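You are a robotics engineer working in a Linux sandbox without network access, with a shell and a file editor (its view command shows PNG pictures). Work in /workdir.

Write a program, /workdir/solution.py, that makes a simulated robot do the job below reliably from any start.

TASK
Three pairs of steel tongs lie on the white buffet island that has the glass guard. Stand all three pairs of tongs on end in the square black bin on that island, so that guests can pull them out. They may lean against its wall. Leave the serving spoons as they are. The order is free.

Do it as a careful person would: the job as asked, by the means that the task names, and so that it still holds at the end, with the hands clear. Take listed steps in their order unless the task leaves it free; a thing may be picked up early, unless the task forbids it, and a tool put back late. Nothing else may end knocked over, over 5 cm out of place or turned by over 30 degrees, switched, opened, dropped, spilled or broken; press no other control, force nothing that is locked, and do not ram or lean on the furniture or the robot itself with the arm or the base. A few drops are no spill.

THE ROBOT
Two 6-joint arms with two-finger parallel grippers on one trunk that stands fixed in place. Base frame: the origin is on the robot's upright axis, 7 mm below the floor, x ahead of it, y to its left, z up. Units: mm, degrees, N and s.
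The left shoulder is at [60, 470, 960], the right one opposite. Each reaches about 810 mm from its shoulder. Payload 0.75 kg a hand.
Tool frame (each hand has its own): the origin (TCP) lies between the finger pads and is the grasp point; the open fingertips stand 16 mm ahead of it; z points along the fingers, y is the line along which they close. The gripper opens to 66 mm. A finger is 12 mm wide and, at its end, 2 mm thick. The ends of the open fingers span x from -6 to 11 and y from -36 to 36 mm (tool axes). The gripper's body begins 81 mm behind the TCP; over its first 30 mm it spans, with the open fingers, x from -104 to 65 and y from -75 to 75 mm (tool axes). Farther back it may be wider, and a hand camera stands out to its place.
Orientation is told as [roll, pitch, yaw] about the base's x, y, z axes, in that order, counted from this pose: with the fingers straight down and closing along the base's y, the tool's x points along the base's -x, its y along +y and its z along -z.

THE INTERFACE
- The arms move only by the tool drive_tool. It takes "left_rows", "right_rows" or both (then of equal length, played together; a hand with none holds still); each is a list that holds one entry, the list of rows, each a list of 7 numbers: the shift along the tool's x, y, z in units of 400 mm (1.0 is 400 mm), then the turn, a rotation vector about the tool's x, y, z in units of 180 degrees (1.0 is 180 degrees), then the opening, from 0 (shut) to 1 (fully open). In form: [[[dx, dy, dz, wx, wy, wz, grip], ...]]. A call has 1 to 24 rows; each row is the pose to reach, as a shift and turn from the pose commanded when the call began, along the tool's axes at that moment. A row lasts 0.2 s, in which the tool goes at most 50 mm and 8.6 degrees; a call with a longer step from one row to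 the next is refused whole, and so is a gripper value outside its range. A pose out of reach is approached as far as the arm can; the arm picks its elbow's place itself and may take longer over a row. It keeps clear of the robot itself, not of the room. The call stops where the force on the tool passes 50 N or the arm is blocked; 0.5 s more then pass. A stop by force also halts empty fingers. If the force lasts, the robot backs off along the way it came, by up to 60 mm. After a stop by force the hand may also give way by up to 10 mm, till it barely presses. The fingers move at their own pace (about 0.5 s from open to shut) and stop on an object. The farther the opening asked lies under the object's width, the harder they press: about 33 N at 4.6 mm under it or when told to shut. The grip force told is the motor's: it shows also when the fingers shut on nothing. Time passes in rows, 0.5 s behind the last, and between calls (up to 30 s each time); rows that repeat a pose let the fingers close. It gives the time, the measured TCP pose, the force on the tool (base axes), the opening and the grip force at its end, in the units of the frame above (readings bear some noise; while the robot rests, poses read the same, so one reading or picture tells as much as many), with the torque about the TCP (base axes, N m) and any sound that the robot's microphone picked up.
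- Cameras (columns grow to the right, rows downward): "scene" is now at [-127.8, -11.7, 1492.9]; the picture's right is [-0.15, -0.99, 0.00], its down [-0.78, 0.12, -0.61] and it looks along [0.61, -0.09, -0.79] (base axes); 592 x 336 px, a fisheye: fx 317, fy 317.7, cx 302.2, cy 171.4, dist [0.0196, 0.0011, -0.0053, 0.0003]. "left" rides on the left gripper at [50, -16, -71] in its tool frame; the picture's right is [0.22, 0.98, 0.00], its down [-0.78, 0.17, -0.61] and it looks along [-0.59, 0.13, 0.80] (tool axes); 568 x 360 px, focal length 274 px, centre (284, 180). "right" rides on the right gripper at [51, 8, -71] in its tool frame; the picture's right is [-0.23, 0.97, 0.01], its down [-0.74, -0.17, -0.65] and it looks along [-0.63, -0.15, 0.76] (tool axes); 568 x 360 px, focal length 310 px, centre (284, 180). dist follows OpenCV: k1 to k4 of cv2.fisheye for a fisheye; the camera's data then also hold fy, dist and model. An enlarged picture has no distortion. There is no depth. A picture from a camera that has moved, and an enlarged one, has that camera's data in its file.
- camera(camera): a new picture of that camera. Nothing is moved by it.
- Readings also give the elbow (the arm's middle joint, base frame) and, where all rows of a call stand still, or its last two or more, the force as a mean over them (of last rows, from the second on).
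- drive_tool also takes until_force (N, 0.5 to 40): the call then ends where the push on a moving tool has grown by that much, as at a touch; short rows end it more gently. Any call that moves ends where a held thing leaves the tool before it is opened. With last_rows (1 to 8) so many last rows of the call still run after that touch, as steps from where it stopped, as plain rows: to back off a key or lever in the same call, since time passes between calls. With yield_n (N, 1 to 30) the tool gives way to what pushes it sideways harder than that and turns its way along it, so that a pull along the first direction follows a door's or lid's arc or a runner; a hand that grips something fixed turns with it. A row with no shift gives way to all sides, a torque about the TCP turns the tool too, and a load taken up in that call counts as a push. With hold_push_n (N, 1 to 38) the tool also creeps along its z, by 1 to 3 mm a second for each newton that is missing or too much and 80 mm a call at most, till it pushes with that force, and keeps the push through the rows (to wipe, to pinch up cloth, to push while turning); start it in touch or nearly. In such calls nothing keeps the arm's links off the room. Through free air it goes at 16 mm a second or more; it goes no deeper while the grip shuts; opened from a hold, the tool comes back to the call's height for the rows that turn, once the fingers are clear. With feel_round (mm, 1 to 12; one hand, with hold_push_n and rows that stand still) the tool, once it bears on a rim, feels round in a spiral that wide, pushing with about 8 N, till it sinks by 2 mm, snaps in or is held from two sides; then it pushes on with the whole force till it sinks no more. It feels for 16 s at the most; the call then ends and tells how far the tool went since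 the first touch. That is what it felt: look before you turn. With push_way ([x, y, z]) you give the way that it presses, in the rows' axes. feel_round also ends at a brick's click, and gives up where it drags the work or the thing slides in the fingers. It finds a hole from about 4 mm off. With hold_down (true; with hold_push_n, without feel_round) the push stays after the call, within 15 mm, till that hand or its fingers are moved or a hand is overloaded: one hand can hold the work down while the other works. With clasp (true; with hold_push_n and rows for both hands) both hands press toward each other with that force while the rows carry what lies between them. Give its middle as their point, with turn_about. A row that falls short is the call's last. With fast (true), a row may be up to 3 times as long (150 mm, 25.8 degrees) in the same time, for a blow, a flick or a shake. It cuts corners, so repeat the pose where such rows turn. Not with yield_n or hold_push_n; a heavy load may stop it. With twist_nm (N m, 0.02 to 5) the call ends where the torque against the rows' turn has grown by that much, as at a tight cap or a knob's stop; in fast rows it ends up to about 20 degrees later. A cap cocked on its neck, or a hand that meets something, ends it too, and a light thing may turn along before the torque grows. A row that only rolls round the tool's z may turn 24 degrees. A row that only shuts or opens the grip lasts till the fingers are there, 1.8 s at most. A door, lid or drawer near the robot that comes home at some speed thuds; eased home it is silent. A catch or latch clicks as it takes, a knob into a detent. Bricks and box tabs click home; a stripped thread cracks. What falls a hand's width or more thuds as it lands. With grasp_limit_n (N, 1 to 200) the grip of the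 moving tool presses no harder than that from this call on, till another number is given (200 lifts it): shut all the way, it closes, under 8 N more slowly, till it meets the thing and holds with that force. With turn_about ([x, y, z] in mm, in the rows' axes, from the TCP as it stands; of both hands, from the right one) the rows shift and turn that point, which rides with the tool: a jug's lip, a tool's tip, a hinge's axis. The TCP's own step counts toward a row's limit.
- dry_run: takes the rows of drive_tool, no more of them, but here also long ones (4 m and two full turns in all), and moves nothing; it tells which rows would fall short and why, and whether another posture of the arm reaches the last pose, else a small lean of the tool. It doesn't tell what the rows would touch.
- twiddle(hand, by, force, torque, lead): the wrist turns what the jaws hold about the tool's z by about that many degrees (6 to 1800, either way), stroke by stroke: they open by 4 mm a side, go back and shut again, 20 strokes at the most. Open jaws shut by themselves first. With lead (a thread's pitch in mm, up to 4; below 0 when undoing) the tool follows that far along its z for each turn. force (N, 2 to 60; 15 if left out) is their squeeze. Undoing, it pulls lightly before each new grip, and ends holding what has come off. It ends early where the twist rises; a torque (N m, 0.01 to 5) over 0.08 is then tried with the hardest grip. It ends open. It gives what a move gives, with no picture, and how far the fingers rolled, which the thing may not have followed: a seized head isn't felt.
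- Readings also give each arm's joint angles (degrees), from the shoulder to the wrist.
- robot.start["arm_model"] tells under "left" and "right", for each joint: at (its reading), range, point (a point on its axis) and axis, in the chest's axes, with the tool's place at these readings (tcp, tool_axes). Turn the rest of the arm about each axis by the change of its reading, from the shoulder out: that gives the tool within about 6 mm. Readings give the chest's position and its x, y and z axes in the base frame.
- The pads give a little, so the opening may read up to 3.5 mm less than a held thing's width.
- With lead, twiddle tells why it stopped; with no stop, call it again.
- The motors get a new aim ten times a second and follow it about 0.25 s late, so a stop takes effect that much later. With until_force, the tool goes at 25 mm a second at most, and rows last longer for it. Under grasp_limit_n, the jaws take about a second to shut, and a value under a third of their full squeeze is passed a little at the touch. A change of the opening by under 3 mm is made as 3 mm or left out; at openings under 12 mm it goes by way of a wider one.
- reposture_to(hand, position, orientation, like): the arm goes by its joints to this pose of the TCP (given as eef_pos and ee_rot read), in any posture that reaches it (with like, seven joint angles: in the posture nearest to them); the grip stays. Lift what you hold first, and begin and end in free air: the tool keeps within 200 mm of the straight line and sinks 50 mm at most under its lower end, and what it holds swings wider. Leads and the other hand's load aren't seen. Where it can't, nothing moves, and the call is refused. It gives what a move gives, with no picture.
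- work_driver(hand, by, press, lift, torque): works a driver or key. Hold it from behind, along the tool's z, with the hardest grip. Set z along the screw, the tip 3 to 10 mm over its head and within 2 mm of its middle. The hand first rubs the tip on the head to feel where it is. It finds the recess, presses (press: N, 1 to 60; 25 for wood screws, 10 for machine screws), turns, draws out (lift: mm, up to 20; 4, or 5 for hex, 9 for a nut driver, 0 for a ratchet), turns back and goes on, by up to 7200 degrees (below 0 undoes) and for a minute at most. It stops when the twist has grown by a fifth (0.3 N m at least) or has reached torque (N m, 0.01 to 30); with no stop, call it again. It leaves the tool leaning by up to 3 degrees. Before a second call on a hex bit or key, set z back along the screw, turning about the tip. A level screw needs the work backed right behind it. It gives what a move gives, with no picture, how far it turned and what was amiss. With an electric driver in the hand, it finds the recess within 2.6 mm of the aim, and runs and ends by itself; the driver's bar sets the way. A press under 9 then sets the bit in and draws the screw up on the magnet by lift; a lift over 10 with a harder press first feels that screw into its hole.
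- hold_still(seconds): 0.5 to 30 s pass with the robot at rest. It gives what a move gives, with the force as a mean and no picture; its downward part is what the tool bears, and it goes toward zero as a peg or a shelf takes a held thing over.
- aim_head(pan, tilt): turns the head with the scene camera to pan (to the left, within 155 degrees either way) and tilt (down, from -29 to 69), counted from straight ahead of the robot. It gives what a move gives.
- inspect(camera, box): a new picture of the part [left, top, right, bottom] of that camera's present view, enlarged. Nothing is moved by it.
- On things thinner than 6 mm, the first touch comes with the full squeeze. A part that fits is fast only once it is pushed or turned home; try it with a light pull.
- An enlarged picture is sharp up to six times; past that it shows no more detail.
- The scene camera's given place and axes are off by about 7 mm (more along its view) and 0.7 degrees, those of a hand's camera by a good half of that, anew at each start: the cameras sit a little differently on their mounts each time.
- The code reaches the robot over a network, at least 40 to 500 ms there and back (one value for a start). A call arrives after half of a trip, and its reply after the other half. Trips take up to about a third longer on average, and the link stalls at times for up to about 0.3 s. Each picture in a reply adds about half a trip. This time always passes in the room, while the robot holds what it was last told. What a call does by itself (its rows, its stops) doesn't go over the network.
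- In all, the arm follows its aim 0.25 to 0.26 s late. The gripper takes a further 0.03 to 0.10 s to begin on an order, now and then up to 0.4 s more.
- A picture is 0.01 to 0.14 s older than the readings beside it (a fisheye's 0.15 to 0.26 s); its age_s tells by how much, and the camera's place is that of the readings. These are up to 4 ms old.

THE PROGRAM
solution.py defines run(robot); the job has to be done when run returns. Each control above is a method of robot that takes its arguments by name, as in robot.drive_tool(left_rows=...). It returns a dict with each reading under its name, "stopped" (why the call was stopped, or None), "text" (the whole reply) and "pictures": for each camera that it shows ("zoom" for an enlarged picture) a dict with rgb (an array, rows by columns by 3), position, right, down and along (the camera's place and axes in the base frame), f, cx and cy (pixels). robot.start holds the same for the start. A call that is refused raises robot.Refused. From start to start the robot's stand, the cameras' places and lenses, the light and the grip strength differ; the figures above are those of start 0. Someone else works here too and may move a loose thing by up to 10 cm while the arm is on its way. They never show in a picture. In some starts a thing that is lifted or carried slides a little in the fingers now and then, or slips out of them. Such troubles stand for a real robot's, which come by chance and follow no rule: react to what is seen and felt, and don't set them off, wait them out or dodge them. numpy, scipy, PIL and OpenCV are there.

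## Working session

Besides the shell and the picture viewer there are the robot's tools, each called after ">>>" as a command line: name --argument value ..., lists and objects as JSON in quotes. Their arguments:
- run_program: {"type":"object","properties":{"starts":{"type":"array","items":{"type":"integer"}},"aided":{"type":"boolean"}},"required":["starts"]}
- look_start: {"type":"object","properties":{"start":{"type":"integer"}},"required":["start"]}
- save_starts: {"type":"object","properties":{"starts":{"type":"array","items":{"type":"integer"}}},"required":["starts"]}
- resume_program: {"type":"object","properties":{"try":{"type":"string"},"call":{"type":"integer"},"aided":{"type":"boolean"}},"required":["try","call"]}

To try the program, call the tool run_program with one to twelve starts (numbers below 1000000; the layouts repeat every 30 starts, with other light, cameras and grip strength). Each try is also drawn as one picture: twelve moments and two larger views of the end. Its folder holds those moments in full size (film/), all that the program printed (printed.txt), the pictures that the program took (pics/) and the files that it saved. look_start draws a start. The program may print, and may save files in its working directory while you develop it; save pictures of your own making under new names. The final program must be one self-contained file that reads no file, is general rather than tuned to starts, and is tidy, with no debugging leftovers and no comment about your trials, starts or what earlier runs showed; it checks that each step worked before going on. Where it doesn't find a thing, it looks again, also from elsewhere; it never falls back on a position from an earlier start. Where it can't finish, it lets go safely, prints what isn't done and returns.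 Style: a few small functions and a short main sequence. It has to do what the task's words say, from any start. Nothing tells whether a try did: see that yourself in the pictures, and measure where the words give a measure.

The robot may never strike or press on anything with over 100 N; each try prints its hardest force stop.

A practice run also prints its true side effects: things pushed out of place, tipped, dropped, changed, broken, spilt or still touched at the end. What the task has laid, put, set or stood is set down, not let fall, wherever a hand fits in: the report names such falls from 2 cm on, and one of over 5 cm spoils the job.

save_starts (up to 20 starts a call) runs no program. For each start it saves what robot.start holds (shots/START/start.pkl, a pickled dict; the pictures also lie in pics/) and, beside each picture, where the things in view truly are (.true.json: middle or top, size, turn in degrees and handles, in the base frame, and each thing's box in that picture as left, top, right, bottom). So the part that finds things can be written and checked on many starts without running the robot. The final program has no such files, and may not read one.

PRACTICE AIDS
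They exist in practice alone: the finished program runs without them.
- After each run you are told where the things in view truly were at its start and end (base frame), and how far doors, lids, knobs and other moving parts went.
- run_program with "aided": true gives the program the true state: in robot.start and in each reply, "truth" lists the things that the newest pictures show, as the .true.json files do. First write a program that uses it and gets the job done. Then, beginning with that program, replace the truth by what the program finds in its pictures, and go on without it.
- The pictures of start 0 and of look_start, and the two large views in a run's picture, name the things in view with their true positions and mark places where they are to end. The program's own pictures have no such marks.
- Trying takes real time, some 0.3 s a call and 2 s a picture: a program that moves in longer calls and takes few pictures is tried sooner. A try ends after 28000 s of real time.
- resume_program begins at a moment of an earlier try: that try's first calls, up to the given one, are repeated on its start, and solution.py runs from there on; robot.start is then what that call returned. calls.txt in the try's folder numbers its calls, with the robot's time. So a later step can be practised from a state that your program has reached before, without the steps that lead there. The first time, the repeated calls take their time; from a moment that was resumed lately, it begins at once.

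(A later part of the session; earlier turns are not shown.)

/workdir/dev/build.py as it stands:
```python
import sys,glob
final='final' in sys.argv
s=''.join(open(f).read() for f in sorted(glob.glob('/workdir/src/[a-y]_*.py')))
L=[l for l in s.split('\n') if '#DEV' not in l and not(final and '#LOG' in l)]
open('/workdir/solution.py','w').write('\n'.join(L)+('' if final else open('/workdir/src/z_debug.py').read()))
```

```bash
cd /workdir && python3 dev/build.py final && awk 'length>120' solution.py; wc -l solution.py; sed -n 1,400p solution.py
```

```text
886 solution.py
"""Stand three pairs of tongs, handles up, in the black bin on the buffet island.

A pair is gripped by its hinge end, turned upright and lowered to the bin's floor. A pair whose
hinge can't be reached is first taken by one paddle and laid down where it can.
Poses are 4 x 4 matrices, or stacks of them; a thing's pose also carries its size. Units: mm, degrees.
"""
from itertools import product

import cv2
import numpy as np
from numpy.linalg import inv, norm
from scipy.spatial.transform import Rotation
from scipy.special import logsumexp

RANDOM = np.random.default_rng(0)


class Setback(Exception):
    """A step didn't work out."""


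# ---------------------------------------------------------------- geometry

def frame(x=0, y=0, z=0, roll=0, pitch=0, yaw=0, size=1):
    """The pose, or the stack of poses, with this place, turn and size."""
    (a, b), (c, d), (e, f) = ((np.cos(np.radians(t)), np.sin(np.radians(t))) for t in (roll, pitch, yaw))
    cells = [size * c * e, size * (b * d * e - a * f), size * (a * d * e + b * f), x,
             size * c * f, size * (b * d * f + a * e), size * (a * d * f - b * e), y,
             size * -d, size * b * c, size * a * c, z, 0, 0, 0, 1]
    cells = np.stack(np.broadcast_arrays(*cells), -1)
    return cells.reshape(cells.shape[:-1] + (4, 4))


def place(pose):
    return pose[..., :3, 3]


def size_of(pose):
    return norm(pose[..., :3, 0], axis=-1)


def rigid(pose):
    """The pose without its size."""
    return pose @ frame(size=1 / size_of(pose))


def facing(point, other):
    """The upright pose at the point whose x axis is turned to the other point."""
    x, y, _ = np.subtract(other, point)
    return frame(*point, yaw=np.degrees(np.arctan2(y, x)))


def apply(pose, points):
    return np.asarray(points) @ pose[..., :3, :3].swapaxes(-1, -2) + place(pose)[..., None, :]


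def steps(start, poses):
    """Shifts and rotation vectors that lead from start to the poses, in the axes of start."""
    change = inv(start) @ poses
    return place(change), Rotation.from_matrix(change[..., :3, :3]).as_rotvec(degrees=True)


def at_height(way, height):
    return min(way, key=lambda pose: abs(pose[2, 3] - height))


def evolve(worth, low, high, tries, crowd=60, rounds=90):
    """The worthiest numbers between low and high: random tries, hill climbing, then differential evolution."""
    genes = RANDOM.uniform(low, high, (tries, len(low)))
    worths = np.concatenate([worth(*part.T) for part in np.array_split(genes, tries // 500 + 1)])
    keep = np.argsort(-worths)[:crowd]
    genes, worths = genes[keep], worths[keep]
    for age in range(rounds):
        if age < rounds // 3:
            jumps = RANDOM.normal(0, 0.03, genes.shape) * np.subtract(high, low)
        else:
            leaders = genes[RANDOM.choice(np.argsort(-worths)[:crowd // 5], crowd)]
            jumps = leaders - genes + RANDOM.permutation(genes) - RANDOM.permutation(genes)
        young = np.clip(genes + RANDOM.uniform(0.2, 1, (crowd, 1)) * jumps, low, high)
        young_worths = worth(*young.T)
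        better = young_worths > worths
        genes[better], worths[better] = young[better], young_worths[better]
    return genes[worths.argmax()]


# ---------------------------------------------------------------- shapes

def outline(lines, step):
    """Points along the lines, and the lines' directions there."""
    marks = []
    for line in lines:
        for a, b in zip(np.array(line), np.array(line)[1:]):
            count = max(1, round(norm(b - a) / step))
            marks += [(a + (b - a) * (i + 0.5) / count, (b - a) / norm(b - a)) for i in range(count)]
    return np.array(marks, np.float32)


def mirrored(lines, signs=(1, -1, 1)):
    return [np.array(line) * flip for flip in (1, signs) for line in lines]


def tongs_outline(pose, squeeze=0):
    """Tongs with their hinge at the pose's origin and their paddles along its x."""
    handle = [(-4, 0, 0), (-9, 5, 0), (2, 16.2, 0), (96.4, 26.8, 0), (117, 35, 0)]
    inside = [(8, 2.1, 0), (101, 12.1, 0), (121, 22, 0)]
    paddle = [(x, 27.8, z) for x, z in ((117, -17), (117, 17), (178, 17), (178, -17), (117, -17))]
    slots = [[(127, 27.8, z), (169, 27.8, z)] for z in (-12, -2.5, 7)]
    half = [apply(frame(yaw=-squeeze / 2), line) for line in [handle, inside, paddle] + slots]
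    return outline([apply(pose, line) for line in mirrored(half)], 6)


def bin_outline():
    quarter = [[(67, 0, 139), (67, 65, 139)], [(0, 77.5, 139), (55, 77.5, 139)], [(58, 0, 1), (58, 56, 1)],
               [(0, 68.5, 1), (46, 68.5, 1)], [(53.8, 64.3, 1), (62.8, 73.3, 139)]]
    return outline(mirrored(mirrored(quarter), (-1, 1, 1)), 8)


LYING = frame(-90, 0, 7.5, pitch=-4.6)      # the hinge, from the spot under the middle of lying tongs
STANDING = frame(z=178, pitch=90)           # the hinge, from the feet of standing tongs
LYING_EDGES = tongs_outline(LYING)
BIN_EDGES = bin_outline()
ISLAND_EDGES = outline([[(700, 0, 0), (0, 0, 0), (0, 500, 0)], [(0, 0, 0), (0, 0, -120)],
                        [(700, 169, 303), (276, 169, 303), (285, 224, 400)],
                        [(192, 600, 303), (192, 260, 303), (255, 269, 400)]], 15)
# Corners of the strips along the island's edges, and of its glass: their long lines would pass for those of tongs.
ISLAND_FRINGES = [[(-30, -30, 0), (700, -30, 0), (700, 5, 0), (-30, 5, 0)],
                  [(-30, -30, 0), (-30, 600, 0), (5, 600, 0), (5, -30, 0)],
                  [(900, 169, 295), (262, 169, 295), (192, 246, 295), (192, 700, 295), (300, 270, 450)]]


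# ---------------------------------------------------------------- seeing

UNSEEN = (0, 0, 0.2)    # what counts for an edge that is hidden or outside the picture


def slopes(rgb, blur):
    """Edge strength and twice the edge's angle at each pixel, as a complex number."""
    smooth = cv2.GaussianBlur(rgb.astype(np.float32), (0, 0), blur)
    return -((cv2.Sobel(smooth, -1, 1, 0) + 1j * cv2.Sobel(smooth, -1, 0, 1)) ** 2).sum(2)


def best_of(fits):
    return max(fits, key=lambda fit: fit[1])


class View:
    """A picture without distortion, as a field of edges that outlines are fitted to."""

    def __init__(self, picture, offset=(0, 0, 0), blurs=(1, 3)):
        self.rgb = picture["rgb"]
        self.eye = np.add(picture["position"], offset)
        lens = [[picture["f"], 0, picture["cx"]], [0, picture["f"], picture["cy"]], [0, 0, 1]]
        self.lens = np.array(lens) @ [picture["right"], picture["down"], picture["along"]]
        fine, coarse = slopes(self.rgb, 1), slopes(self.rgb, 3)
        noise = 6 * max(np.median(abs(fine)), 15)
        sharp = np.maximum(abs(fine) - 1.3 * abs(coarse), 0)
        sharp /= np.sqrt((sharp + noise) * (cv2.dilate(sharp, np.ones((5, 5))) + noise))
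        field = np.dstack([sharp * np.cos(np.angle(fine)), sharp * np.sin(np.angle(fine)), 0 * sharp])
        self.field = sum(cv2.GaussianBlur(field, (0, 0), blur) for blur in blurs)
        self.field[[0, -1]] = self.field[:, [0, -1]] = UNSEEN

    def pixels(self, points):
        rays = (points - self.eye) @ self.lens.T
        return rays[..., :2] / np.maximum(rays[..., 2:], 1)

    def blank(self, points):
        """Disregard the part of the picture that a body with these corners covers."""
        hull = cv2.convexHull(self.pixels(points).astype(np.int32))
        cv2.fillConvexPoly(self.field, hull, UNSEEN)
        cv2.polylines(self.field, [hull], True, UNSEEN, 9)

    def visible(self, edges, pose):
        """Those of the edges that aren't hidden, outside the picture or right behind another; all, if they are few."""
        pixels = np.clip(self.pixels(apply(pose, edges[:, 0])), 0, np.subtract(self.rgb.shape[1::-1], 1)).astype(int)
        crowded = np.tril(norm(pixels - pixels[:, None], axis=2) < 3, -1).any(1)
        shown = (self.field[pixels[:, 1], pixels[:, 0], 2] == 0) & ~crowded
        return edges[shown] if shown.sum() > 20 else edges

    def match(self, edges, poses):
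        """How well the picture shows these edges at each of the poses: about 0 to 1."""
        lens = (self.lens @ (frame(*-self.eye) @ poses)[:, :3]).astype(np.float32).swapaxes(0, 1)
        x, y, z = lens[..., :3] @ edges[:, 0].T + lens[..., 3:]
        dx, dy, dz = lens[..., :3] @ edges[:, 1].T
        x, y = x / np.maximum(z, 1), y / np.maximum(z, 1)
        dx, dy = dx - x * dz, dy - y * dz
        rows, columns = self.field.shape[:2]
        cells = y.clip(0, rows - 1).astype(np.int32) * columns + x.clip(0, columns - 1).astype(np.int32)
        seen = self.field.reshape(-1, 3).take(cells, axis=0)
        along = seen[..., 0] * (dx * dx - dy * dy) + seen[..., 1] * 2 * dx * dy
        scores = along / (dx * dx + dy * dy + 1e-6) + seen[..., 2]
        parts = [part.mean(1) for part in np.array_split(scores, 8, axis=1)]
        return np.sqrt(np.maximum(np.add(parts, 0.05), 0)).mean(0) ** 2 - 0.05

    def fit(self, edges, guess, spread, tries=6000, pull=0.01):
        """The best pose within spread (the arguments of frame) of the guess, and its match."""
        def poses(*shares):
            *move, growth = (share * limit for share, limit in zip(shares, spread))
            return guess @ frame(*move, size=1 + growth)

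        def worth(*shares):
            return self.match(edges, poses(*shares)) - pull * np.square(shares).sum(0)

        free = np.sign(spread)
        pose = poses(*evolve(worth, -free, free, tries, crowd=100, rounds=70))
        return pose, self.match(edges, pose[None])[0]


# ---------------------------------------------------------------- planning

def boxes(pose, blocks):
    """Blocks, as (middle, half sizes) of a thing, in the base frame."""
    return [(rigid(pose @ middle), np.multiply(halves, size_of(pose))) for middle, halves in blocks]


BIN_BLOCKS = [(frame(yaw=yaw) @ frame(out, 0, 70, pitch=3.7), (2, wide, 69))
              for yaw, out, wide in ((0, 61, 71), (90, 71, 61), (180, 61, 71), (270, 71, 61))]
BIN_BULK = [(frame(z=70), (65, 75, 70))]
TONGS_BLOCKS = [(frame(54), (63, 20, 2)), (frame(147, 28), (30, 2, 17)), (frame(147, -28), (30, 2, 17))]
TONGS_COLUMNS = [(frame(-36), (63, 22, 500)), (frame(57), (31, 32, 500))]       # the air over lying tongs
GUARD_BLOCKS = [(frame(875, 246, 335, roll=60), (600, 66, 50)), (frame(271, 860, 331, pitch=-57), (68, 600, 50)),
                (frame(865, 835, 380), (600, 600, 50))]
SHUT_EDGES = tongs_outline(STANDING, squeeze=16)
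STANDING_EDGES = tongs_outline(STANDING)
# Balls (x, y, z, radius) that cover the hand: fingertips, fingers, rail, body, bracket and camera.
HAND = np.array([(3, 24, 10, 6), (3, -24, 10, 6), (2, 29, -15, 13), (2, -29, -15, 13), (0, 36, -40, 19),
                 (0, -36, -40, 19), (0, 44, -65, 22), (0, -44, -65, 22), (0, 46, -92, 28), (0, -46, -92, 28),
                 (0, 0, -100, 32), (-12, 0, -150, 38), (0, 0, -200, 38), (-50, 0, -112, 20), (-85, 0, -115, 28),
                 (56, 12, -79, 15), (56, -12, -79, 15)])
HINGE_GRIP = LYING @ frame(22, roll=180, pitch=-35) @ frame(-2, 0, -7)      # the tool, from the spot of lying tongs
HANGING = inv(STANDING @ inv(LYING) @ HINGE_GRIP)       # the feet of tongs, from the tool that has them in that grip
HELD_EDGES = tongs_outline(HANGING @ STANDING, squeeze=16)
LIFT = frame(z=35)
SAG = 22    # how far a moving tool may hang below its way
# For each pair in turn: how far from the bin's middle toward the arm it goes in and is set down, and its lean.
SLOTS = [(-15, -32, -4), (15, -5, -3), (33, 26, 0)]


def clearance(points, solids):
    """How far each point is from the nearest of the solids."""
    inward = inv(np.array([middle for middle, _ in solids], np.float32))[:, :3]
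    halves = np.array([halves for _, halves in solids], np.float32)[..., None]
    beyond = abs(inward[..., :3] @ points.reshape(-1, 3).T.astype(np.float32) + inward[..., 3:]) - halves
    return (norm(np.maximum(beyond, 0), axis=1) + np.minimum(beyond.max(1), 0)).min(0).reshape(points.shape[:-1])


def least(*margins):
    """A smooth minimum of the margins, of which 30 mm is ample."""
    return -6 * logsumexp(np.array(np.broadcast_arrays(30, *margins)) / -6, axis=0)


class Reach:
    """The geometry of one arm. A posture is the wrist's place and its three joint angles."""

    def __init__(self, shoulder):
        self.shoulder = shoulder

    def forearm(self, wrist):
        x, y, z = np.moveaxis(wrist - self.shoulder, -1, 0)
        span = norm([x, y, z], axis=0)
        pitch = np.arccos(np.minimum((span ** 2 + 300 ** 2 - 306 ** 2) / (600 * span), 1)) - np.arcsin(z / span)
        return frame(*np.moveaxis(wrist, -1, 0), 0, np.degrees(pitch), np.degrees(np.arctan2(y, x)))

    def posture(self, pose):
        wrist = place(pose @ frame(z=-200))
        turn = self.forearm(wrist)[..., :3, :3].swapaxes(-1, -2) @ pose[..., :3, :3]
        roll, twist = np.arctan2(turn[..., 1, 2], -turn[..., 2, 2]), np.arctan2(turn[..., 0, 1], -turn[..., 0, 0])
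        return wrist, np.degrees([roll, np.arccos(turn[..., 0, 2]), twist])

    def pose_at(self, wrist, angles):
        roll, bend, twist = angles
        return self.forearm(wrist) @ frame(roll=roll) @ frame(pitch=bend + 90) @ frame(z=200, yaw=twist)

    def leeway(self, poses, room, without=None):
        """The margin that the tool poses leave to the joints' limits and to the things in the room."""
        wrist, (roll, bend, twist) = self.posture(poses)
        span = norm(wrist - self.shoulder, axis=-1)
        joints = np.min([175 - abs(roll), 175 - abs(twist), 126 - bend, bend - 12, 605 - span, span - 220], 0)
        balls = np.concatenate([apply(poses, HAND[:, :3]), apply(self.forearm(wrist), [(-70, 0, 0), (-160, 0, 0)])], -2)
        radii = np.append(HAND[:, 3], (35, 35))
        free = clearance(balls, room.solids(without)) - radii
        above = (balls[..., 2] - radii - room.island[2, 3])[..., 4:]
        return least(2 * joints, free.min(-1), above.min(-1) + 10)


def shares(count, gene):
    """Steps from 0 to 1 along a way, on an axis before those of the gene."""
    return np.linspace(0, 1, count).reshape((-1,) + (1,) * np.ndim(gene))


def hinge_leeway(arm, room, spot, tongs):
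    grip = rigid(spot @ HINGE_GRIP)
    return arm.leeway(np.array([grip, frame(z=80) @ grip]), room, tongs).min(0)


def plan_shift(arm, setter, room, tongs):
    """How the arm can take the tongs by a paddle and lay them where the setter gets at their hinge."""
    brink = min(room.inland(apply(tongs, LYING_EDGES[::9, 0])).min(), 30) - 15

    def motion(flip, side, along, lean, x, y, turn, bow):
        paddle = frame(along, 27.8 * np.sign(side), 12)
        grip = paddle @ frame(roll=180, pitch=lean, yaw=180 * (flip > 0)) @ frame(-4, 0, -16)
        share = shares(9, x)
        swing = bow * share * (1 - share)
        spots = frame(x * share - y * swing, y * share + x * swing, yaw=turn * share)
        return spots @ paddle @ frame(z=abs(side) * (1 - share) / 6, roll=-side * (1 - share)) @ inv(paddle), grip

    def margins(*genes):
        way, grip = motion(*genes)
        way = tongs @ np.concatenate([way[:1], LIFT @ way, way[-1:]])
        points = apply(way[2:], LYING_EDGES[::9, 0])
        free, inland = clearance(points, room.taken(tongs)).min(-1), room.inland(points).min(-1)
        leeway = arm.leeway(rigid(way @ grip), room, tongs).min(0)
        return (least(leeway, free.min(0) + 10, inland.min(0) - brink),
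                least(hinge_leeway(setter, room, way[-1], tongs), free[-1], inland[-1] / 2))

    def worth(flip, side, along, lean, x, y, turn, bow):
        now, then = margins(flip, side, along, lean, x, y, turn, bow)
        effort = 2 * (flip > 0) + abs(side) / 8 + abs(lean) / 20 + np.hypot(x, y) / 100 + abs(turn) / 90
        return least(now, then) + 3 * np.minimum(now - 5, 0) - effort

    genes = evolve(worth, (-1, -40, 42, -52, -300, -300, -180, -2), (1, 40, 62, 55, 300, 300, 180, 2), 6000, 100)
    return (worth(*genes), *motion(*genes))


def plan_stand(arm, room, load):
    """The tool's way down into the bin with tongs that have their feet at load from it, and its margin."""
    middle = facing(place(room.bin), arm.shoulder) @ frame(size=size_of(load))
    entry, slot, lean_wanted = SLOTS[len(room.standing)]

    def motion(yaw, x, y, lean, swing, back, top):
        share = 1 - shares(10, x)
        feet = frame(x + back * np.minimum(2 * share, 1), y, 3 + top * share, pitch=lean + swing * share)
        return middle @ frame(yaw=yaw) @ feet

    def margin(*genes):
        feet = motion(*genes)
        tools = feet @ inv(load)
        way = np.concatenate([tools, [frame(z=30) @ tools[-1] @ frame(z=-50)]])
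        shut = clearance(apply(feet, SHUT_EDGES[::5, 0]), room.solids()).min((0, -1))
        spread = clearance(apply(feet[-1], STANDING_EDGES[::5, 0]), boxes(room.bin, BIN_BLOCKS)).min(-1)
        return least(arm.leeway(way, room).min(0), shut, spread + 5)

    def worth(yaw, x, y, lean, swing, back, top):
        astray = abs(x + back - entry) / 3 + np.hypot(x - slot, y) / 2 + abs(lean - lean_wanted) / 2 + swing / 10
        safety = margin(yaw, x, y, lean, swing, back, top)
        return safety / 2 + 3 * np.minimum(safety - 5, 0) - astray + top / 8

    genes = evolve(worth, (-50, -45, -35, -14, 0, 0, 160), (50, 50, 35, 10, 35, 40, 185), 1500)
    return motion(*genes) @ inv(load), margin(*genes)


def plan_look(arm, room, tongs, grip):
    """A pose above the grip from which the hand's camera sees the tongs."""
    points = apply(tongs, LYING_EDGES[::7, 0])

    def pose(x, y, z, pitch):
        return frame(x, y, z) @ grip @ frame(pitch=pitch)

    def worth(x, y, z, pitch):
        camera = pose(x, y, z, pitch) @ arm.camera
        rays = apply(inv(camera), points)
        inside = (arm.field_of_view - abs(rays[..., :2] / rays[..., 2:])).min(-1)
        sight_lines = points + shares(8, rays) * (place(camera)[:, None] - points)
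        unhidden = clearance(sight_lines, boxes(room.bin, BIN_BULK)).min(0) / 200
        shown = np.minimum(inside, unhidden).clip(max=0.1).mean(-1)
        effort = np.hypot(x, y) / 8 + abs(z - 70) / 8 + abs(pitch) / 3
        return arm.leeway(pose(x, y, z, pitch), room) + 400 * shown - effort

    return pose(*evolve(worth, (-80, -80, 50, -30), (80, 80, 140, 30), 500, rounds=45))


def plan_travel(arm, room, goal):
    """A way through free air to the goal, for the arm and for the tongs that it carries."""
    (wrist, angles), (last_wrist, last_angles) = arm.posture(arm.pose), arm.posture(goal)
    first, last = np.append(wrist, angles), np.append(last_wrist, last_angles)

    def way(*bows):
        share = shares(18, bows[0])
        posture = [a + (b - a) * share + 4 * bow * share * (1 - share) for a, b, bow in zip(first, last, bows)]
        return arm.pose_at(np.stack(posture[:3], -1), posture[3:])

    def worth(*bows):
        poses = way(*bows)
        margins, risk = arm.leeway(poses, room), 0
        if arm.load is not None:
            points = apply(frame(z=-SAG) @ poses @ arm.load, SHUT_EDGES[::9, 0])
            height = points[..., 2].min(-1) - room.island[2, 3]
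            margins = least(margins, clearance(points, room.solids()).min(-1), height, room.inland(points).mean(-1) / 3)
            risk = abs(height - height[0]) / 8 - clearance(points, room.taken()).min(-1).clip(max=40) / 3
        return least(*margins[1:]) + (margins - risk).mean(0) - norm(bows, axis=0) / 25

    limit = np.array([200, 200, 150, 50, 50, 50])
    genes = evolve(worth, -limit, limit, 400, 40, 60)
    return way(*genes)[1:]


# ---------------------------------------------------------------- the room and the arms

PAIRS = 3
COUNTER_HEIGHT = 900    # usual for a buffet: where the search for the island's height begins
```

>>> run_program --starts '[156,157,158,159,160,161,162,163,164,165,166,167]'

```text
start 156: the program ran to its end; ended at 378 s after 196 calls; force stops 0; side effects: none; picture: runs/024_start156/film.png
truly, at the start (base frame, mm): pastry tongs middle [438.0, 35.0, 916.0], turned 46.0 degrees; left peel bin middle [543.0, -67.0, 964.0], turned -41.0 degrees; pastry tongs middle [518.0, 96.0, 916.0], turned 46.0 degrees; pastry tongs middle [655.0, 81.0, 916.0], turned 46.0 degrees
truly, at the end (base frame, mm): pastry tongs middle [569.0, -44.0, 986.0], turned 128.0 degrees; left peel bin middle [543.0, -67.0, 964.0], turned -41.0 degrees; pastry tongs middle [556.0, -76.0, 986.0], turned 119.0 degrees; pastry tongs middle [533.0, -80.0, 986.0], turned 141.0 degrees
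truly, parts that move: tongs arm turns from 0 (shut) to 16 (open) degrees: -0 at the start, -0 to -0 on the way, -0 at the end; tongs arm turns from 0 (shut) to 16 (open) degrees: -0 at the start, -0 to -0 on the way, -0 at the end; tongs arm turns from 0 (shut) to 16 (open) degrees: -0 at the start, -0 to -0 on the way, -0 at the end; tongs arm turns from 0 (shut) to 16 (open) degrees: -0 at the start, -0 to -0 on the way, -0 at the end; tongs arm turns from 0 (shut) to 16 (open) degrees: -0 at the start, -0 to -0 on the way, -0 at the end; tongs arm turns from 0 (shut) to 16 (open) degrees: -0 at the start, -0 to -0 on the way, -0 at the end; tongs arm turns from 0 (shut) to 16 (open) degrees: -0 at the start, -0 to -0 on the way, -0 at the end; tongs arm turns from 0 (shut) to 16 (open) degrees: -0 at the start, -0 to -0 on the way, -0 at the end
A step has to be done again: the fingers haven't got the tongs.

start 157: the program ran to its end; ended at 438 s after 200 calls; force stops 0; side effects: none; picture: runs/024_start157/film.png
truly, at the start (base frame, mm): pastry tongs middle [435.0, -211.0, 919.0], turned 2.0 degrees; left peel bin middle [426.0, -371.0, 972.0], turned -92.0 degrees; pastry tongs middle [519.0, -250.0, 919.0], turned 2.0 degrees; pastry tongs middle [604.0, -356.0, 919.0], turned 2.0 degrees; tongs arm middle [473.0, -192.0, 921.0], turned to -0.0 degrees (shut 0.0, open 16.0)
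truly, at the end (base frame, mm): pastry tongs middle [472.0, -384.0, 996.0], turned 95.0 degrees; left peel bin middle [426.0, -371.0, 972.0], turned -92.0 degrees; pastry tongs middle [443.0, -397.0, 996.0], turned 97.0 degrees; pastry tongs middle [418.0, -388.0, 996.0], turned 118.0 degrees; tongs arm middle [400.0, -354.0, 979.0], turned to -0.0 degrees (shut 0.0, open 16.0); tongs arm middle [438.0, -358.0, 979.0], turned to -0.0 degrees (shut 0.0, open 16.0); tongs arm middle [469.0, -345.0, 979.0], turned to -0.0 degrees (shut 0.0, open 16.0)
truly, parts that move: tongs arm turns from 0 (shut) to 16 (open) degrees: -0 at the start, -0 to -0 on the way, -0 at the end; tongs arm turns from 0 (shut) to 16 (open) degrees: -0 at the start, -0 to -0 on the way, -0 at the end; tongs arm turns from 0 (shut) to 16 (open) degrees: -0 at the start, -0 to -0 on the way, -0 at the end; tongs arm turns from 0 (shut) to 16 (open) degrees: -0 at the start, -0 to -0 on the way, -0 at the end; tongs arm turns from 0 (shut) to 16 (open) degrees: -0 at the start, -0 to -0 on the way, -0 at the end; tongs arm turns from 0 (shut) to 16 (open) degrees: -0 at the start, -0 to -0 on the way, -0 at the end; tongs arm turns from 0 (shut) to 16 (open) degrees: -0 at the start, -0 to -0 on the way, -0 at the end; tongs arm turns from 0 (shut) to 16 (open) degrees: -0 at the start, -0 to -0 on the way, -0 at the end

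start 158: the program ran to its end; ended at 336 s after 180 calls; force stops 0; side effects: none; picture: runs/024_start158/film.png
truly, at the start (base frame, mm): pastry tongs middle [443.0, 77.0, 907.0], turned 45.0 degrees; left peel bin middle [549.0, -13.0, 956.0], turned -31.0 degrees; pastry tongs middle [525.0, 137.0, 907.0], turned 45.0 degrees; pastry tongs middle [659.0, 118.0, 907.0], turned 45.0 degrees; tongs arm middle [457.0, 114.0, 908.0], turned to -0.0 degrees (shut 0.0, open 16.0); tongs arm middle [538.0, 174.0, 908.0], turned to -0.0 degrees (shut 0.0, open 16.0)
truly, at the end (base frame, mm): pastry tongs middle [579.0, -2.0, 977.0], turned 145.0 degrees; left peel bin middle [549.0, -13.0, 956.0], turned -31.0 degrees; pastry tongs middle [564.0, -19.0, 978.0], turned 144.0 degrees; pastry tongs middle [549.0, -37.0, 978.0], turned 144.0 degrees
truly, parts that move: tongs arm turns from 0 (shut) to 16 (open) degrees: -0 at the start, -0 to -0 on the way, -0 at the end; tongs arm turns from 0 (shut) to 16 (open) degrees: -0 at the start, -0 to -0 on the way, -0 at the end; tongs arm turns from 0 (shut) to 16 (open) degrees: -0 at the start, -0 to -0 on the way, -0 at the end; tongs arm turns from 0 (shut) to 16 (open) degrees: -0 at the start, -0 to -0 on the way, -0 at the end; tongs arm turns from 0 (shut) to 16 (open) degrees: -0 at the start, -0 to -0 on the way, -0 at the end; tongs arm turns from 0 (shut) to 16 (open) degrees: -0 at the start, -0 to -0 on the way, -0 at the end; tongs arm turns from 0 (shut) to 16 (open) degrees: -0 at the start, -0 to -0 on the way, -0 at the end; tongs arm turns from 0 (shut) to 16 (open) degrees: -0 at the start, -0 to -0 on the way, -0 at the end

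start 159: the program ran to its end; ended at 364 s after 199 calls; force stops 0; side effects: none; picture: runs/024_start159/film.png
truly, at the start (base frame, mm): pastry tongs middle [425.0, 48.0, 907.0], turned 39.0 degrees; left peel bin middle [517.0, -60.0, 954.0], turned -61.0 degrees; pastry tongs middle [513.0, 98.0, 907.0], turned 39.0 degrees; pastry tongs middle [645.0, 63.0, 907.0], turned 39.0 degrees; tongs arm middle [442.0, 82.0, 908.0], turned to -0.0 degrees (shut 0.0, open 16.0); tongs arm middle [531.0, 132.0, 908.0], turned to -0.0 degrees (shut 0.0, open 16.0)
truly, at the end (base frame, mm): pastry tongs middle [554.0, -54.0, 975.0], turned 114.0 degrees; left peel bin middle [517.0, -60.0, 954.0], turned -61.0 degrees; pastry tongs middle [528.0, -77.0, 975.0], turned 110.0 degrees; pastry tongs middle [491.0, -71.0, 975.0], turned 107.0 degrees
truly, parts that move: tongs arm turns from 0 (shut) to 16 (open) degrees: -0 at the start, -0 to -0 on the way, -0 at the end; tongs arm turns from 0 (shut) to 16 (open) degrees: -0 at the start, -0 to -0 on the way, -0 at the end; tongs arm turns from 0 (shut) to 16 (open) degrees: -0 at the start, -0 to -0 on the way, -0 at the end; tongs arm turns from 0 (shut) to 16 (open) degrees: -0 at the start, -0 to -0 on the way, -0 at the end; tongs arm turns from 0 (shut) to 16 (open) degrees: -0 at the start, -0 to -0 on the way, -0 at the end; tongs arm turns from 0 (shut) to 16 (open) degrees: -0 at the start, -0 to -0 on the way, -0 at the end; tongs arm turns from 0 (shut) to 16 (open) degrees: -0 at the start, -0 to -0 on the way, -0 at the end; tongs arm turns from 0 (shut) to 16 (open) degrees: -0 at the start, -0 to -0 on the way, -0 at the end

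start 160: the program ran to its end; ended at 490 s after 218 calls; force stops 0; side effects: none; picture: runs/024_start160/film.png
truly, at the start (base frame, mm): pastry tongs middle [422.0, 23.0, 909.0], turned 46.0 degrees; left peel bin middle [556.0, -88.0, 964.0], turned -41.0 degrees; pastry tongs middle [534.0, 67.0, 909.0], turned 46.0 degrees; pastry tongs middle [667.0, 47.0, 909.0], turned 46.0 degrees
truly, at the end (base frame, mm): pastry tongs middle [594.0, -70.0, 989.0], turned 142.0 degrees; left peel bin middle [556.0, -88.0, 964.0], turned -41.0 degrees; pastry tongs middle [564.0, -100.0, 989.0], turned 132.0 degrees; pastry tongs middle [540.0, -119.0, 989.0], turned 132.0 degrees
truly, parts that move: tongs arm turns from 0 (shut) to 16 (open) degrees: -0 at the start, -0 to -0 on the way, -0 at the end; tongs arm turns from 0 (shut) to 16 (open) degrees: -0 at the start, -0 to -0 on the way, -0 at the end; tongs arm turns from 0 (shut) to 16 (open) degrees: -0 at the start, -0 to -0 on the way, -0 at the end; tongs arm turns from 0 (shut) to 16 (open) degrees: -0 at the start, -0 to -0 on the way, -0 at the end; tongs arm turns from 0 (shut) to 16 (open) degrees: -0 at the start, -0 to -0 on the way, -0 at the end; tongs arm turns from 0 (shut) to 16 (open) degrees: -0 at the start, -0 to -0 on the way, -0 at the end; tongs arm turns from 0 (shut) to 16 (open) degrees: -0 at the start, -0 to -0 on the way, -0 at the end; tongs arm turns from 0 (shut) to 16 (open) degrees: -0 at the start, -0 to -0 on the way, -0 at the end

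start 161: the program ran to its end; ended at 338 s after 175 calls; force stops 0; side effects: none; picture: runs/024_start161/film.png
truly, at the start (base frame, mm): pastry tongs middle [431.0, 150.0, 913.0], turned 42.0 degrees; left peel bin middle [532.0, 36.0, 964.0], turned -35.0 degrees; pastry tongs middle [521.0, 191.0, 913.0], turned 42.0 degrees; pastry tongs middle [654.0, 164.0, 913.0], turned 42.0 degrees; tongs arm middle [447.0, 188.0, 914.0], turned to -0.0 degrees (shut 0.0, open 16.0); tongs arm middle [538.0, 228.0, 914.0], turned to -0.0 degrees (shut 0.0, open 16.0)
truly, at the end (base frame, mm): pastry tongs middle [563.0, 47.0, 986.0], turned 123.0 degrees; left peel bin middle [532.0, 36.0, 964.0], turned -35.0 degrees; pastry tongs middle [539.0, 35.0, 987.0], turned 123.0 degrees; pastry tongs middle [525.0, 6.0, 986.0], turned 125.0 degrees
truly, parts that move: tongs arm turns from 0 (shut) to 16 (open) degrees: -0 at the start, -0 to -0 on the way, -0 at the end; tongs arm turns from 0 (shut) to 16 (open) degrees: -0 at the start, -0 to -0 on the way, -0 at the end; tongs arm turns from 0 (shut) to 16 (open) degrees: -0 at the start, -0 to -0 on the way, -0 at the end; tongs arm turns from 0 (shut) to 16 (open) degrees: -0 at the start, -0 to -0 on the way, -0 at the end; tongs arm turns from 0 (shut) to 16 (open) degrees: -0 at the start, -0 to -0 on the way, -0 at the end; tongs arm turns from 0 (shut) to 16 (open) degrees: -0 at the start, -0 to -0 on the way, -0 at the end; tongs arm turns from 0 (shut) to 16 (open) degrees: -0 at the start, -0 to -0 on the way, -0 at the end; tongs arm turns from 0 (shut) to 16 (open) degrees: -0 at the start, -0 to -0 on the way, -0 at the end

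start 162: the program ran to its end; ended at 505 s after 225 calls; force stops 0; side effects: none; picture: runs/024_start162/film.png
truly, at the start (base frame, mm): pastry tongs middle [432.0, 54.0, 918.0], turned 44.0 degrees; left peel bin middle [540.0, -67.0, 971.0], turned -45.0 degrees; pastry tongs middle [523.0, 82.0, 918.0], turned 44.0 degrees; pastry tongs middle [657.0, 59.0, 918.0], turned 44.0 degrees
truly, at the end (base frame, mm): pastry tongs middle [600.0, -62.0, 995.0], turned 151.0 degrees; left peel bin middle [540.0, -67.0, 971.0], turned -45.0 degrees; pastry tongs middle [560.0, -73.0, 995.0], turned 130.0 degrees; pastry tongs middle [534.0, -97.0, 995.0], turned 132.0 degrees
truly, parts that move: tongs arm turns from 0 (shut) to 16 (open) degrees: -0 at the start, -0 to -0 on the way, -0 at the end; tongs arm turns from 0 (shut) to 16 (open) degrees: -0 at the start, -0 to -0 on the way, -0 at the end; tongs arm turns from 0 (shut) to 16 (open) degrees: -0 at the start, -0 to -0 on the way, -0 at the end; tongs arm turns from 0 (shut) to 16 (open) degrees: -0 at the start, -0 to -0 on the way, -0 at the end; tongs arm turns from 0 (shut) to 16 (open) degrees: -0 at the start, -0 to -0 on the way, -0 at the end; tongs arm turns from 0 (shut) to 16 (open) degrees: -0 at the start, -0 to -0 on the way, -0 at the end; tongs arm turns from 0 (shut) to 16 (open) degrees: -0 at the start, -0 to -0 on the way, -0 at the end; tongs arm turns from 0 (shut) to 16 (open) degrees: -0 at the start, -0 to -0 on the way, -0 at the end
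A step has to be done again: the tongs don't go into the bin as they are held.

start 163: the program ran to its end; ended at 477 s after 254 calls; force stops 0; side effects: none; picture: runs/024_start163/film.png
truly, at the start (base frame, mm): pastry tongs middle [486.0, -47.0, 906.0], turned 5.0 degrees; left peel bin middle [506.0, -200.0, 958.0], turned -81.0 degrees; pastry tongs middle [599.0, -72.0, 906.0], turned 5.0 degrees; pastry tongs middle [688.0, -175.0, 906.0], turned 5.0 degrees
truly, at the end (base frame, mm): pastry tongs middle [527.0, -141.0, 981.0], turned 128.0 degrees; left peel bin middle [495.0, -159.0, 958.0], turned -59.0 degrees; pastry tongs middle [507.0, -159.0, 981.0], turned 119.0 degrees; pastry tongs middle [472.0, -174.0, 983.0], turned 98.0 degrees; tongs arm middle [470.0, -142.0, 970.0], turned to 4.7 degrees (shut 0.0, open 16.0); tongs arm middle [488.0, -126.0, 964.0], turned to -0.0 degrees (shut 0.0, open 16.0)
truly, parts that move: tongs arm turns from 0 (shut) to 16 (open) degrees: -0 at the start, -0 to -0 on the way, -0 at the end; tongs arm turns from 0 (shut) to 16 (open) degrees: -0 at the start, -0 to -0 on the way, -0 at the end; tongs arm turns from 0 (shut) to 16 (open) degrees: -0 at the start, -0 to -0 on the way, -0 at the end; tongs arm turns from 0 (shut) to 16 (open) degrees: -0 at the start, -0 to -0 on the way, -0 at the end; tongs arm turns from 0 (shut) to 16 (open) degrees: -0 at the start, -0 to -0 on the way, -0 at the end; tongs arm turns from 0 (shut) to 16 (open) degrees: -0 at the start, -0 to -0 on the way, -0 at the end; tongs arm turns from 0 (shut) to 16 (open) degrees: -0 at the start, -0 to -0 on the way, -0 at the end; tongs arm turns from 0 (shut) to 16 (open) degrees: -0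 at the start, -0 to -0 on the way, -0 at the end
A step has to be done again: the paddle has slipped out.

start 164: the program ran to its end; ended at 384 s after 183 calls; force stops 0; side effects: none; picture: runs/024_start164/film.png
truly, at the start (base frame, mm): pastry tongs middle [412.0, -201.0, 916.0], turned 7.0 degrees; left peel bin middle [445.0, -355.0, 968.0], turned -92.0 degrees; pastry tongs middle [526.0, -223.0, 916.0], turned 7.0 degrees; pastry tongs middle [620.0, -322.0, 916.0], turned 6.0 degrees; tongs arm middle [449.0, -179.0, 917.0], turned to -0.0 degrees (shut 0.0, open 16.0)
truly, at the end (base frame, mm): pastry tongs middle [478.0, -380.0, 992.0], turned 88.0 degrees; left peel bin middle [445.0, -355.0, 968.0], turned -92.0 degrees; pastry tongs middle [457.0, -377.0, 992.0], turned 88.0 degrees; pastry tongs middle [429.0, -374.0, 992.0], turned 88.0 degrees; tongs arm middle [430.0, -345.0, 975.0], turned to 6.1 degrees (shut 0.0, open 16.0); tongs arm middle [458.0, -343.0, 975.0], turned to 3.0 degrees (shut 0.0, open 16.0); tongs arm middle [479.0, -341.0, 975.0], turned to -0.0 degrees (shut 0.0, open 16.0)
truly, parts that move: tongs arm turns from 0 (shut) to 16 (open) degrees: -0 at the start, -0 to -0 on the way, -0 at the end; tongs arm turns from 0 (shut) to 16 (open) degrees: -0 at the start, -0 to -0 on the way, -0 at the end; tongs arm turns from 0 (shut) to 16 (open) degrees: -0 at the start, -0 to -0 on the way, -0 at the end; tongs arm turns from 0 (shut) to 16 (open) degrees: -0 at the start, -0 to -0 on the way, -0 at the end; tongs arm turns from 0 (shut) to 16 (open) degrees: -0 at the start, -0 to -0 on the way, -0 at the end; tongs arm turns from 0 (shut) to 16 (open) degrees: -0 at the start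, -0 to -0 on the way, -0 at the end; tongs arm turns from 0 (shut) to 16 (open) degrees: -0 at the start, -0 to -0 on the way, -0 at the end; tongs arm turns from 0 (shut) to 16 (open) degrees: -0 at the start, -0 to -0 on the way, -0 at the end

start 165: the program ran to its end; ended at 496 s after 245 calls; force stops 0; side effects: none; picture: runs/024_start165/film.png
truly, at the start (base frame, mm): pastry tongs middle [396.0, 101.0, 906.0], turned 44.0 degrees; left peel bin middle [501.0, 9.0, 955.0], turned -43.0 degrees; pastry tongs middle [488.0, 164.0, 906.0], turned 44.0 degrees; pastry tongs middle [623.0, 141.0, 906.0], turned 44.0 degrees; tongs arm middle [410.0, 138.0, 907.0], turned to -0.0 degrees (shut 0.0, open 16.0); tongs arm middle [503.0, 201.0, 907.0], turned to -0.0 degrees (shut 0.0, open 16.0)
truly, at the end (base frame, mm): pastry tongs middle [550.0, 18.0, 977.0], turned 140.0 degrees; left peel bin middle [501.0, 9.0, 955.0], turned -43.0 degrees; pastry tongs middle [515.0, 9.0, 977.0], turned 143.0 degrees; pastry tongs middle [502.0, -23.0, 977.0], turned 125.0 degrees
truly, parts that move: tongs arm turns from 0 (shut) to 16 (open) degrees: -0 at the start, -0 to -0 on the way, -0 at the end; tongs arm turns from 0 (shut) to 16 (open) degrees: -0 at the start, -0 to -0 on the way, -0 at the end; tongs arm turns from 0 (shut) to 16 (open) degrees: -0 at the start, -0 to -0 on the way, -0 at the end; tongs arm turns from 0 (shut) to 16 (open) degrees: -0 at the start, -0 to -0 on the way, -0 at the end; tongs arm turns from 0 (shut) to 16 (open) degrees: -0 at the start, -0 to -0 on the way, -0 at the end; tongs arm turns from 0 (shut) to 16 (open) degrees: -0 at the start, -0 to -0 on the way, -0 at the end; tongs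 arm turns from 0 (shut) to 16 (open) degrees: -0 at the start, -0 to -0 on the way, -0 at the end; tongs arm turns from 0 (shut) to 16 (open) degrees: -0 at the start, -0 to -0 on the way, -0 at the end
A step has to be done again: the fingers haven't got the tongs.
A step has to be done again: the fingers haven't got the tongs.

start 166: the program ran to its end; ended at 436 s after 186 calls; force stops 0; side effects: none; picture: runs/024_start166/film.png
truly, at the start (base frame, mm): pastry tongs middle [406.0, 163.0, 906.0], turned 48.0 degrees; left peel bin middle [512.0, 56.0, 955.0], turned -45.0 degrees; pastry tongs middle [490.0, 212.0, 906.0], turned 48.0 degrees; pastry tongs middle [626.0, 198.0, 906.0], turned 48.0 degrees; tongs arm middle [419.0, 201.0, 907.0], turned to -0.0 degrees (shut 0.0, open 16.0); tongs arm middle [503.0, 250.0, 907.0], turned to -0.0 degrees (shut 0.0, open 16.0)
truly, at the end (base frame, mm): pastry tongs middle [547.0, 71.0, 977.0], turned 134.0 degrees; left peel bin middle [512.0, 56.0, 955.0], turned -45.0 degrees; pastry tongs middle [524.0, 51.0, 978.0], turned 135.0 degrees; pastry tongs middle [503.0, 33.0, 978.0], turned 133.0 degrees
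truly, parts that move: tongs arm turns from 0 (shut) to 16 (open) degrees: -0 at the start, -0 to -0 on the way, -0 at the end; tongs arm turns from 0 (shut) to 16 (open) degrees: -0 at the start, -0 to -0 on the way, -0 at the end; tongs arm turns from 0 (shut) to 16 (open) degrees: -0 at the start, -0 to -0 on the way, -0 at the end; tongs arm turns from 0 (shut) to 16 (open) degrees: -0 at the start, -0 to -0 on the way, -0 at the end; tongs arm turns from 0 (shut) to 16 (open) degrees: -0 at the start, -0 to -0 on the way, -0 at the end; tongs arm turns from 0 (shut) to 16 (open) degrees: -0 at the start, -0 to -0 on the way, -0 at the end; tongs arm turns from 0 (shut) to 16 (open) degrees: -0 at the start, -0 to -0 on the way, -0 at the end; tongs arm turns from 0 (shut) to 16 (open) degrees: -0 at the start, -0 to -0 on the way, -0 at the end

start 167: the program ran to its end; ended at 360 s after 192 calls; force stops 0; side effects: none; picture: runs/024_start167/film.png
truly, at the start (base frame, mm): pastry tongs middle [434.0, 29.0, 921.0], turned 40.0 degrees; left peel bin middle [519.0, -93.0, 972.0], turned -49.0 degrees; pastry tongs middle [525.0, 67.0, 921.0], turned 40.0 degrees; pastry tongs middle [658.0, 37.0, 921.0], turned 39.0 degrees
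truly, at the end (base frame, mm): pastry tongs middle [557.0, -81.0, 995.0], turned 137.0 degrees; left peel bin middle [519.0, -93.0, 972.0], turned -49.0 degrees; pastry tongs middle [533.0, -108.0, 995.0], turned 114.0 degrees; pastry tongs middle [503.0, -117.0, 995.0], turned 116.0 degrees
truly, parts that move: tongs arm turns from 0 (shut) to 16 (open) degrees: -0 at the start, -0 to -0 on the way, -0 at the end; tongs arm turns from 0 (shut) to 16 (open) degrees: -0 at the start, -0 to -0 on the way, -0 at the end; tongs arm turns from 0 (shut) to 16 (open) degrees: -0 at the start, -0 to -0 on the way, -0 at the end; tongs arm turns from 0 (shut) to 16 (open) degrees: -0 at the start, -0 to -0 on the way, -0 at the end; tongs arm turns from 0 (shut) to 16 (open) degrees: 0.3 at the start, 0.3 to 0.3 on the way, 0.3 at the end; tongs arm turns from 0 (shut) to 16 (open) degrees: -0 at the start, -0 to -0 on the way, -0 at the end; tongs arm turns from 0 (shut) to 16 (open) degrees: -0 at the start, -0 to -0 on the way, -0 at the end; tongs arm turns from 0 (shut) to 16 (open) degrees: -0 at the start, -0 to -0 on the way, -0 at the end
```

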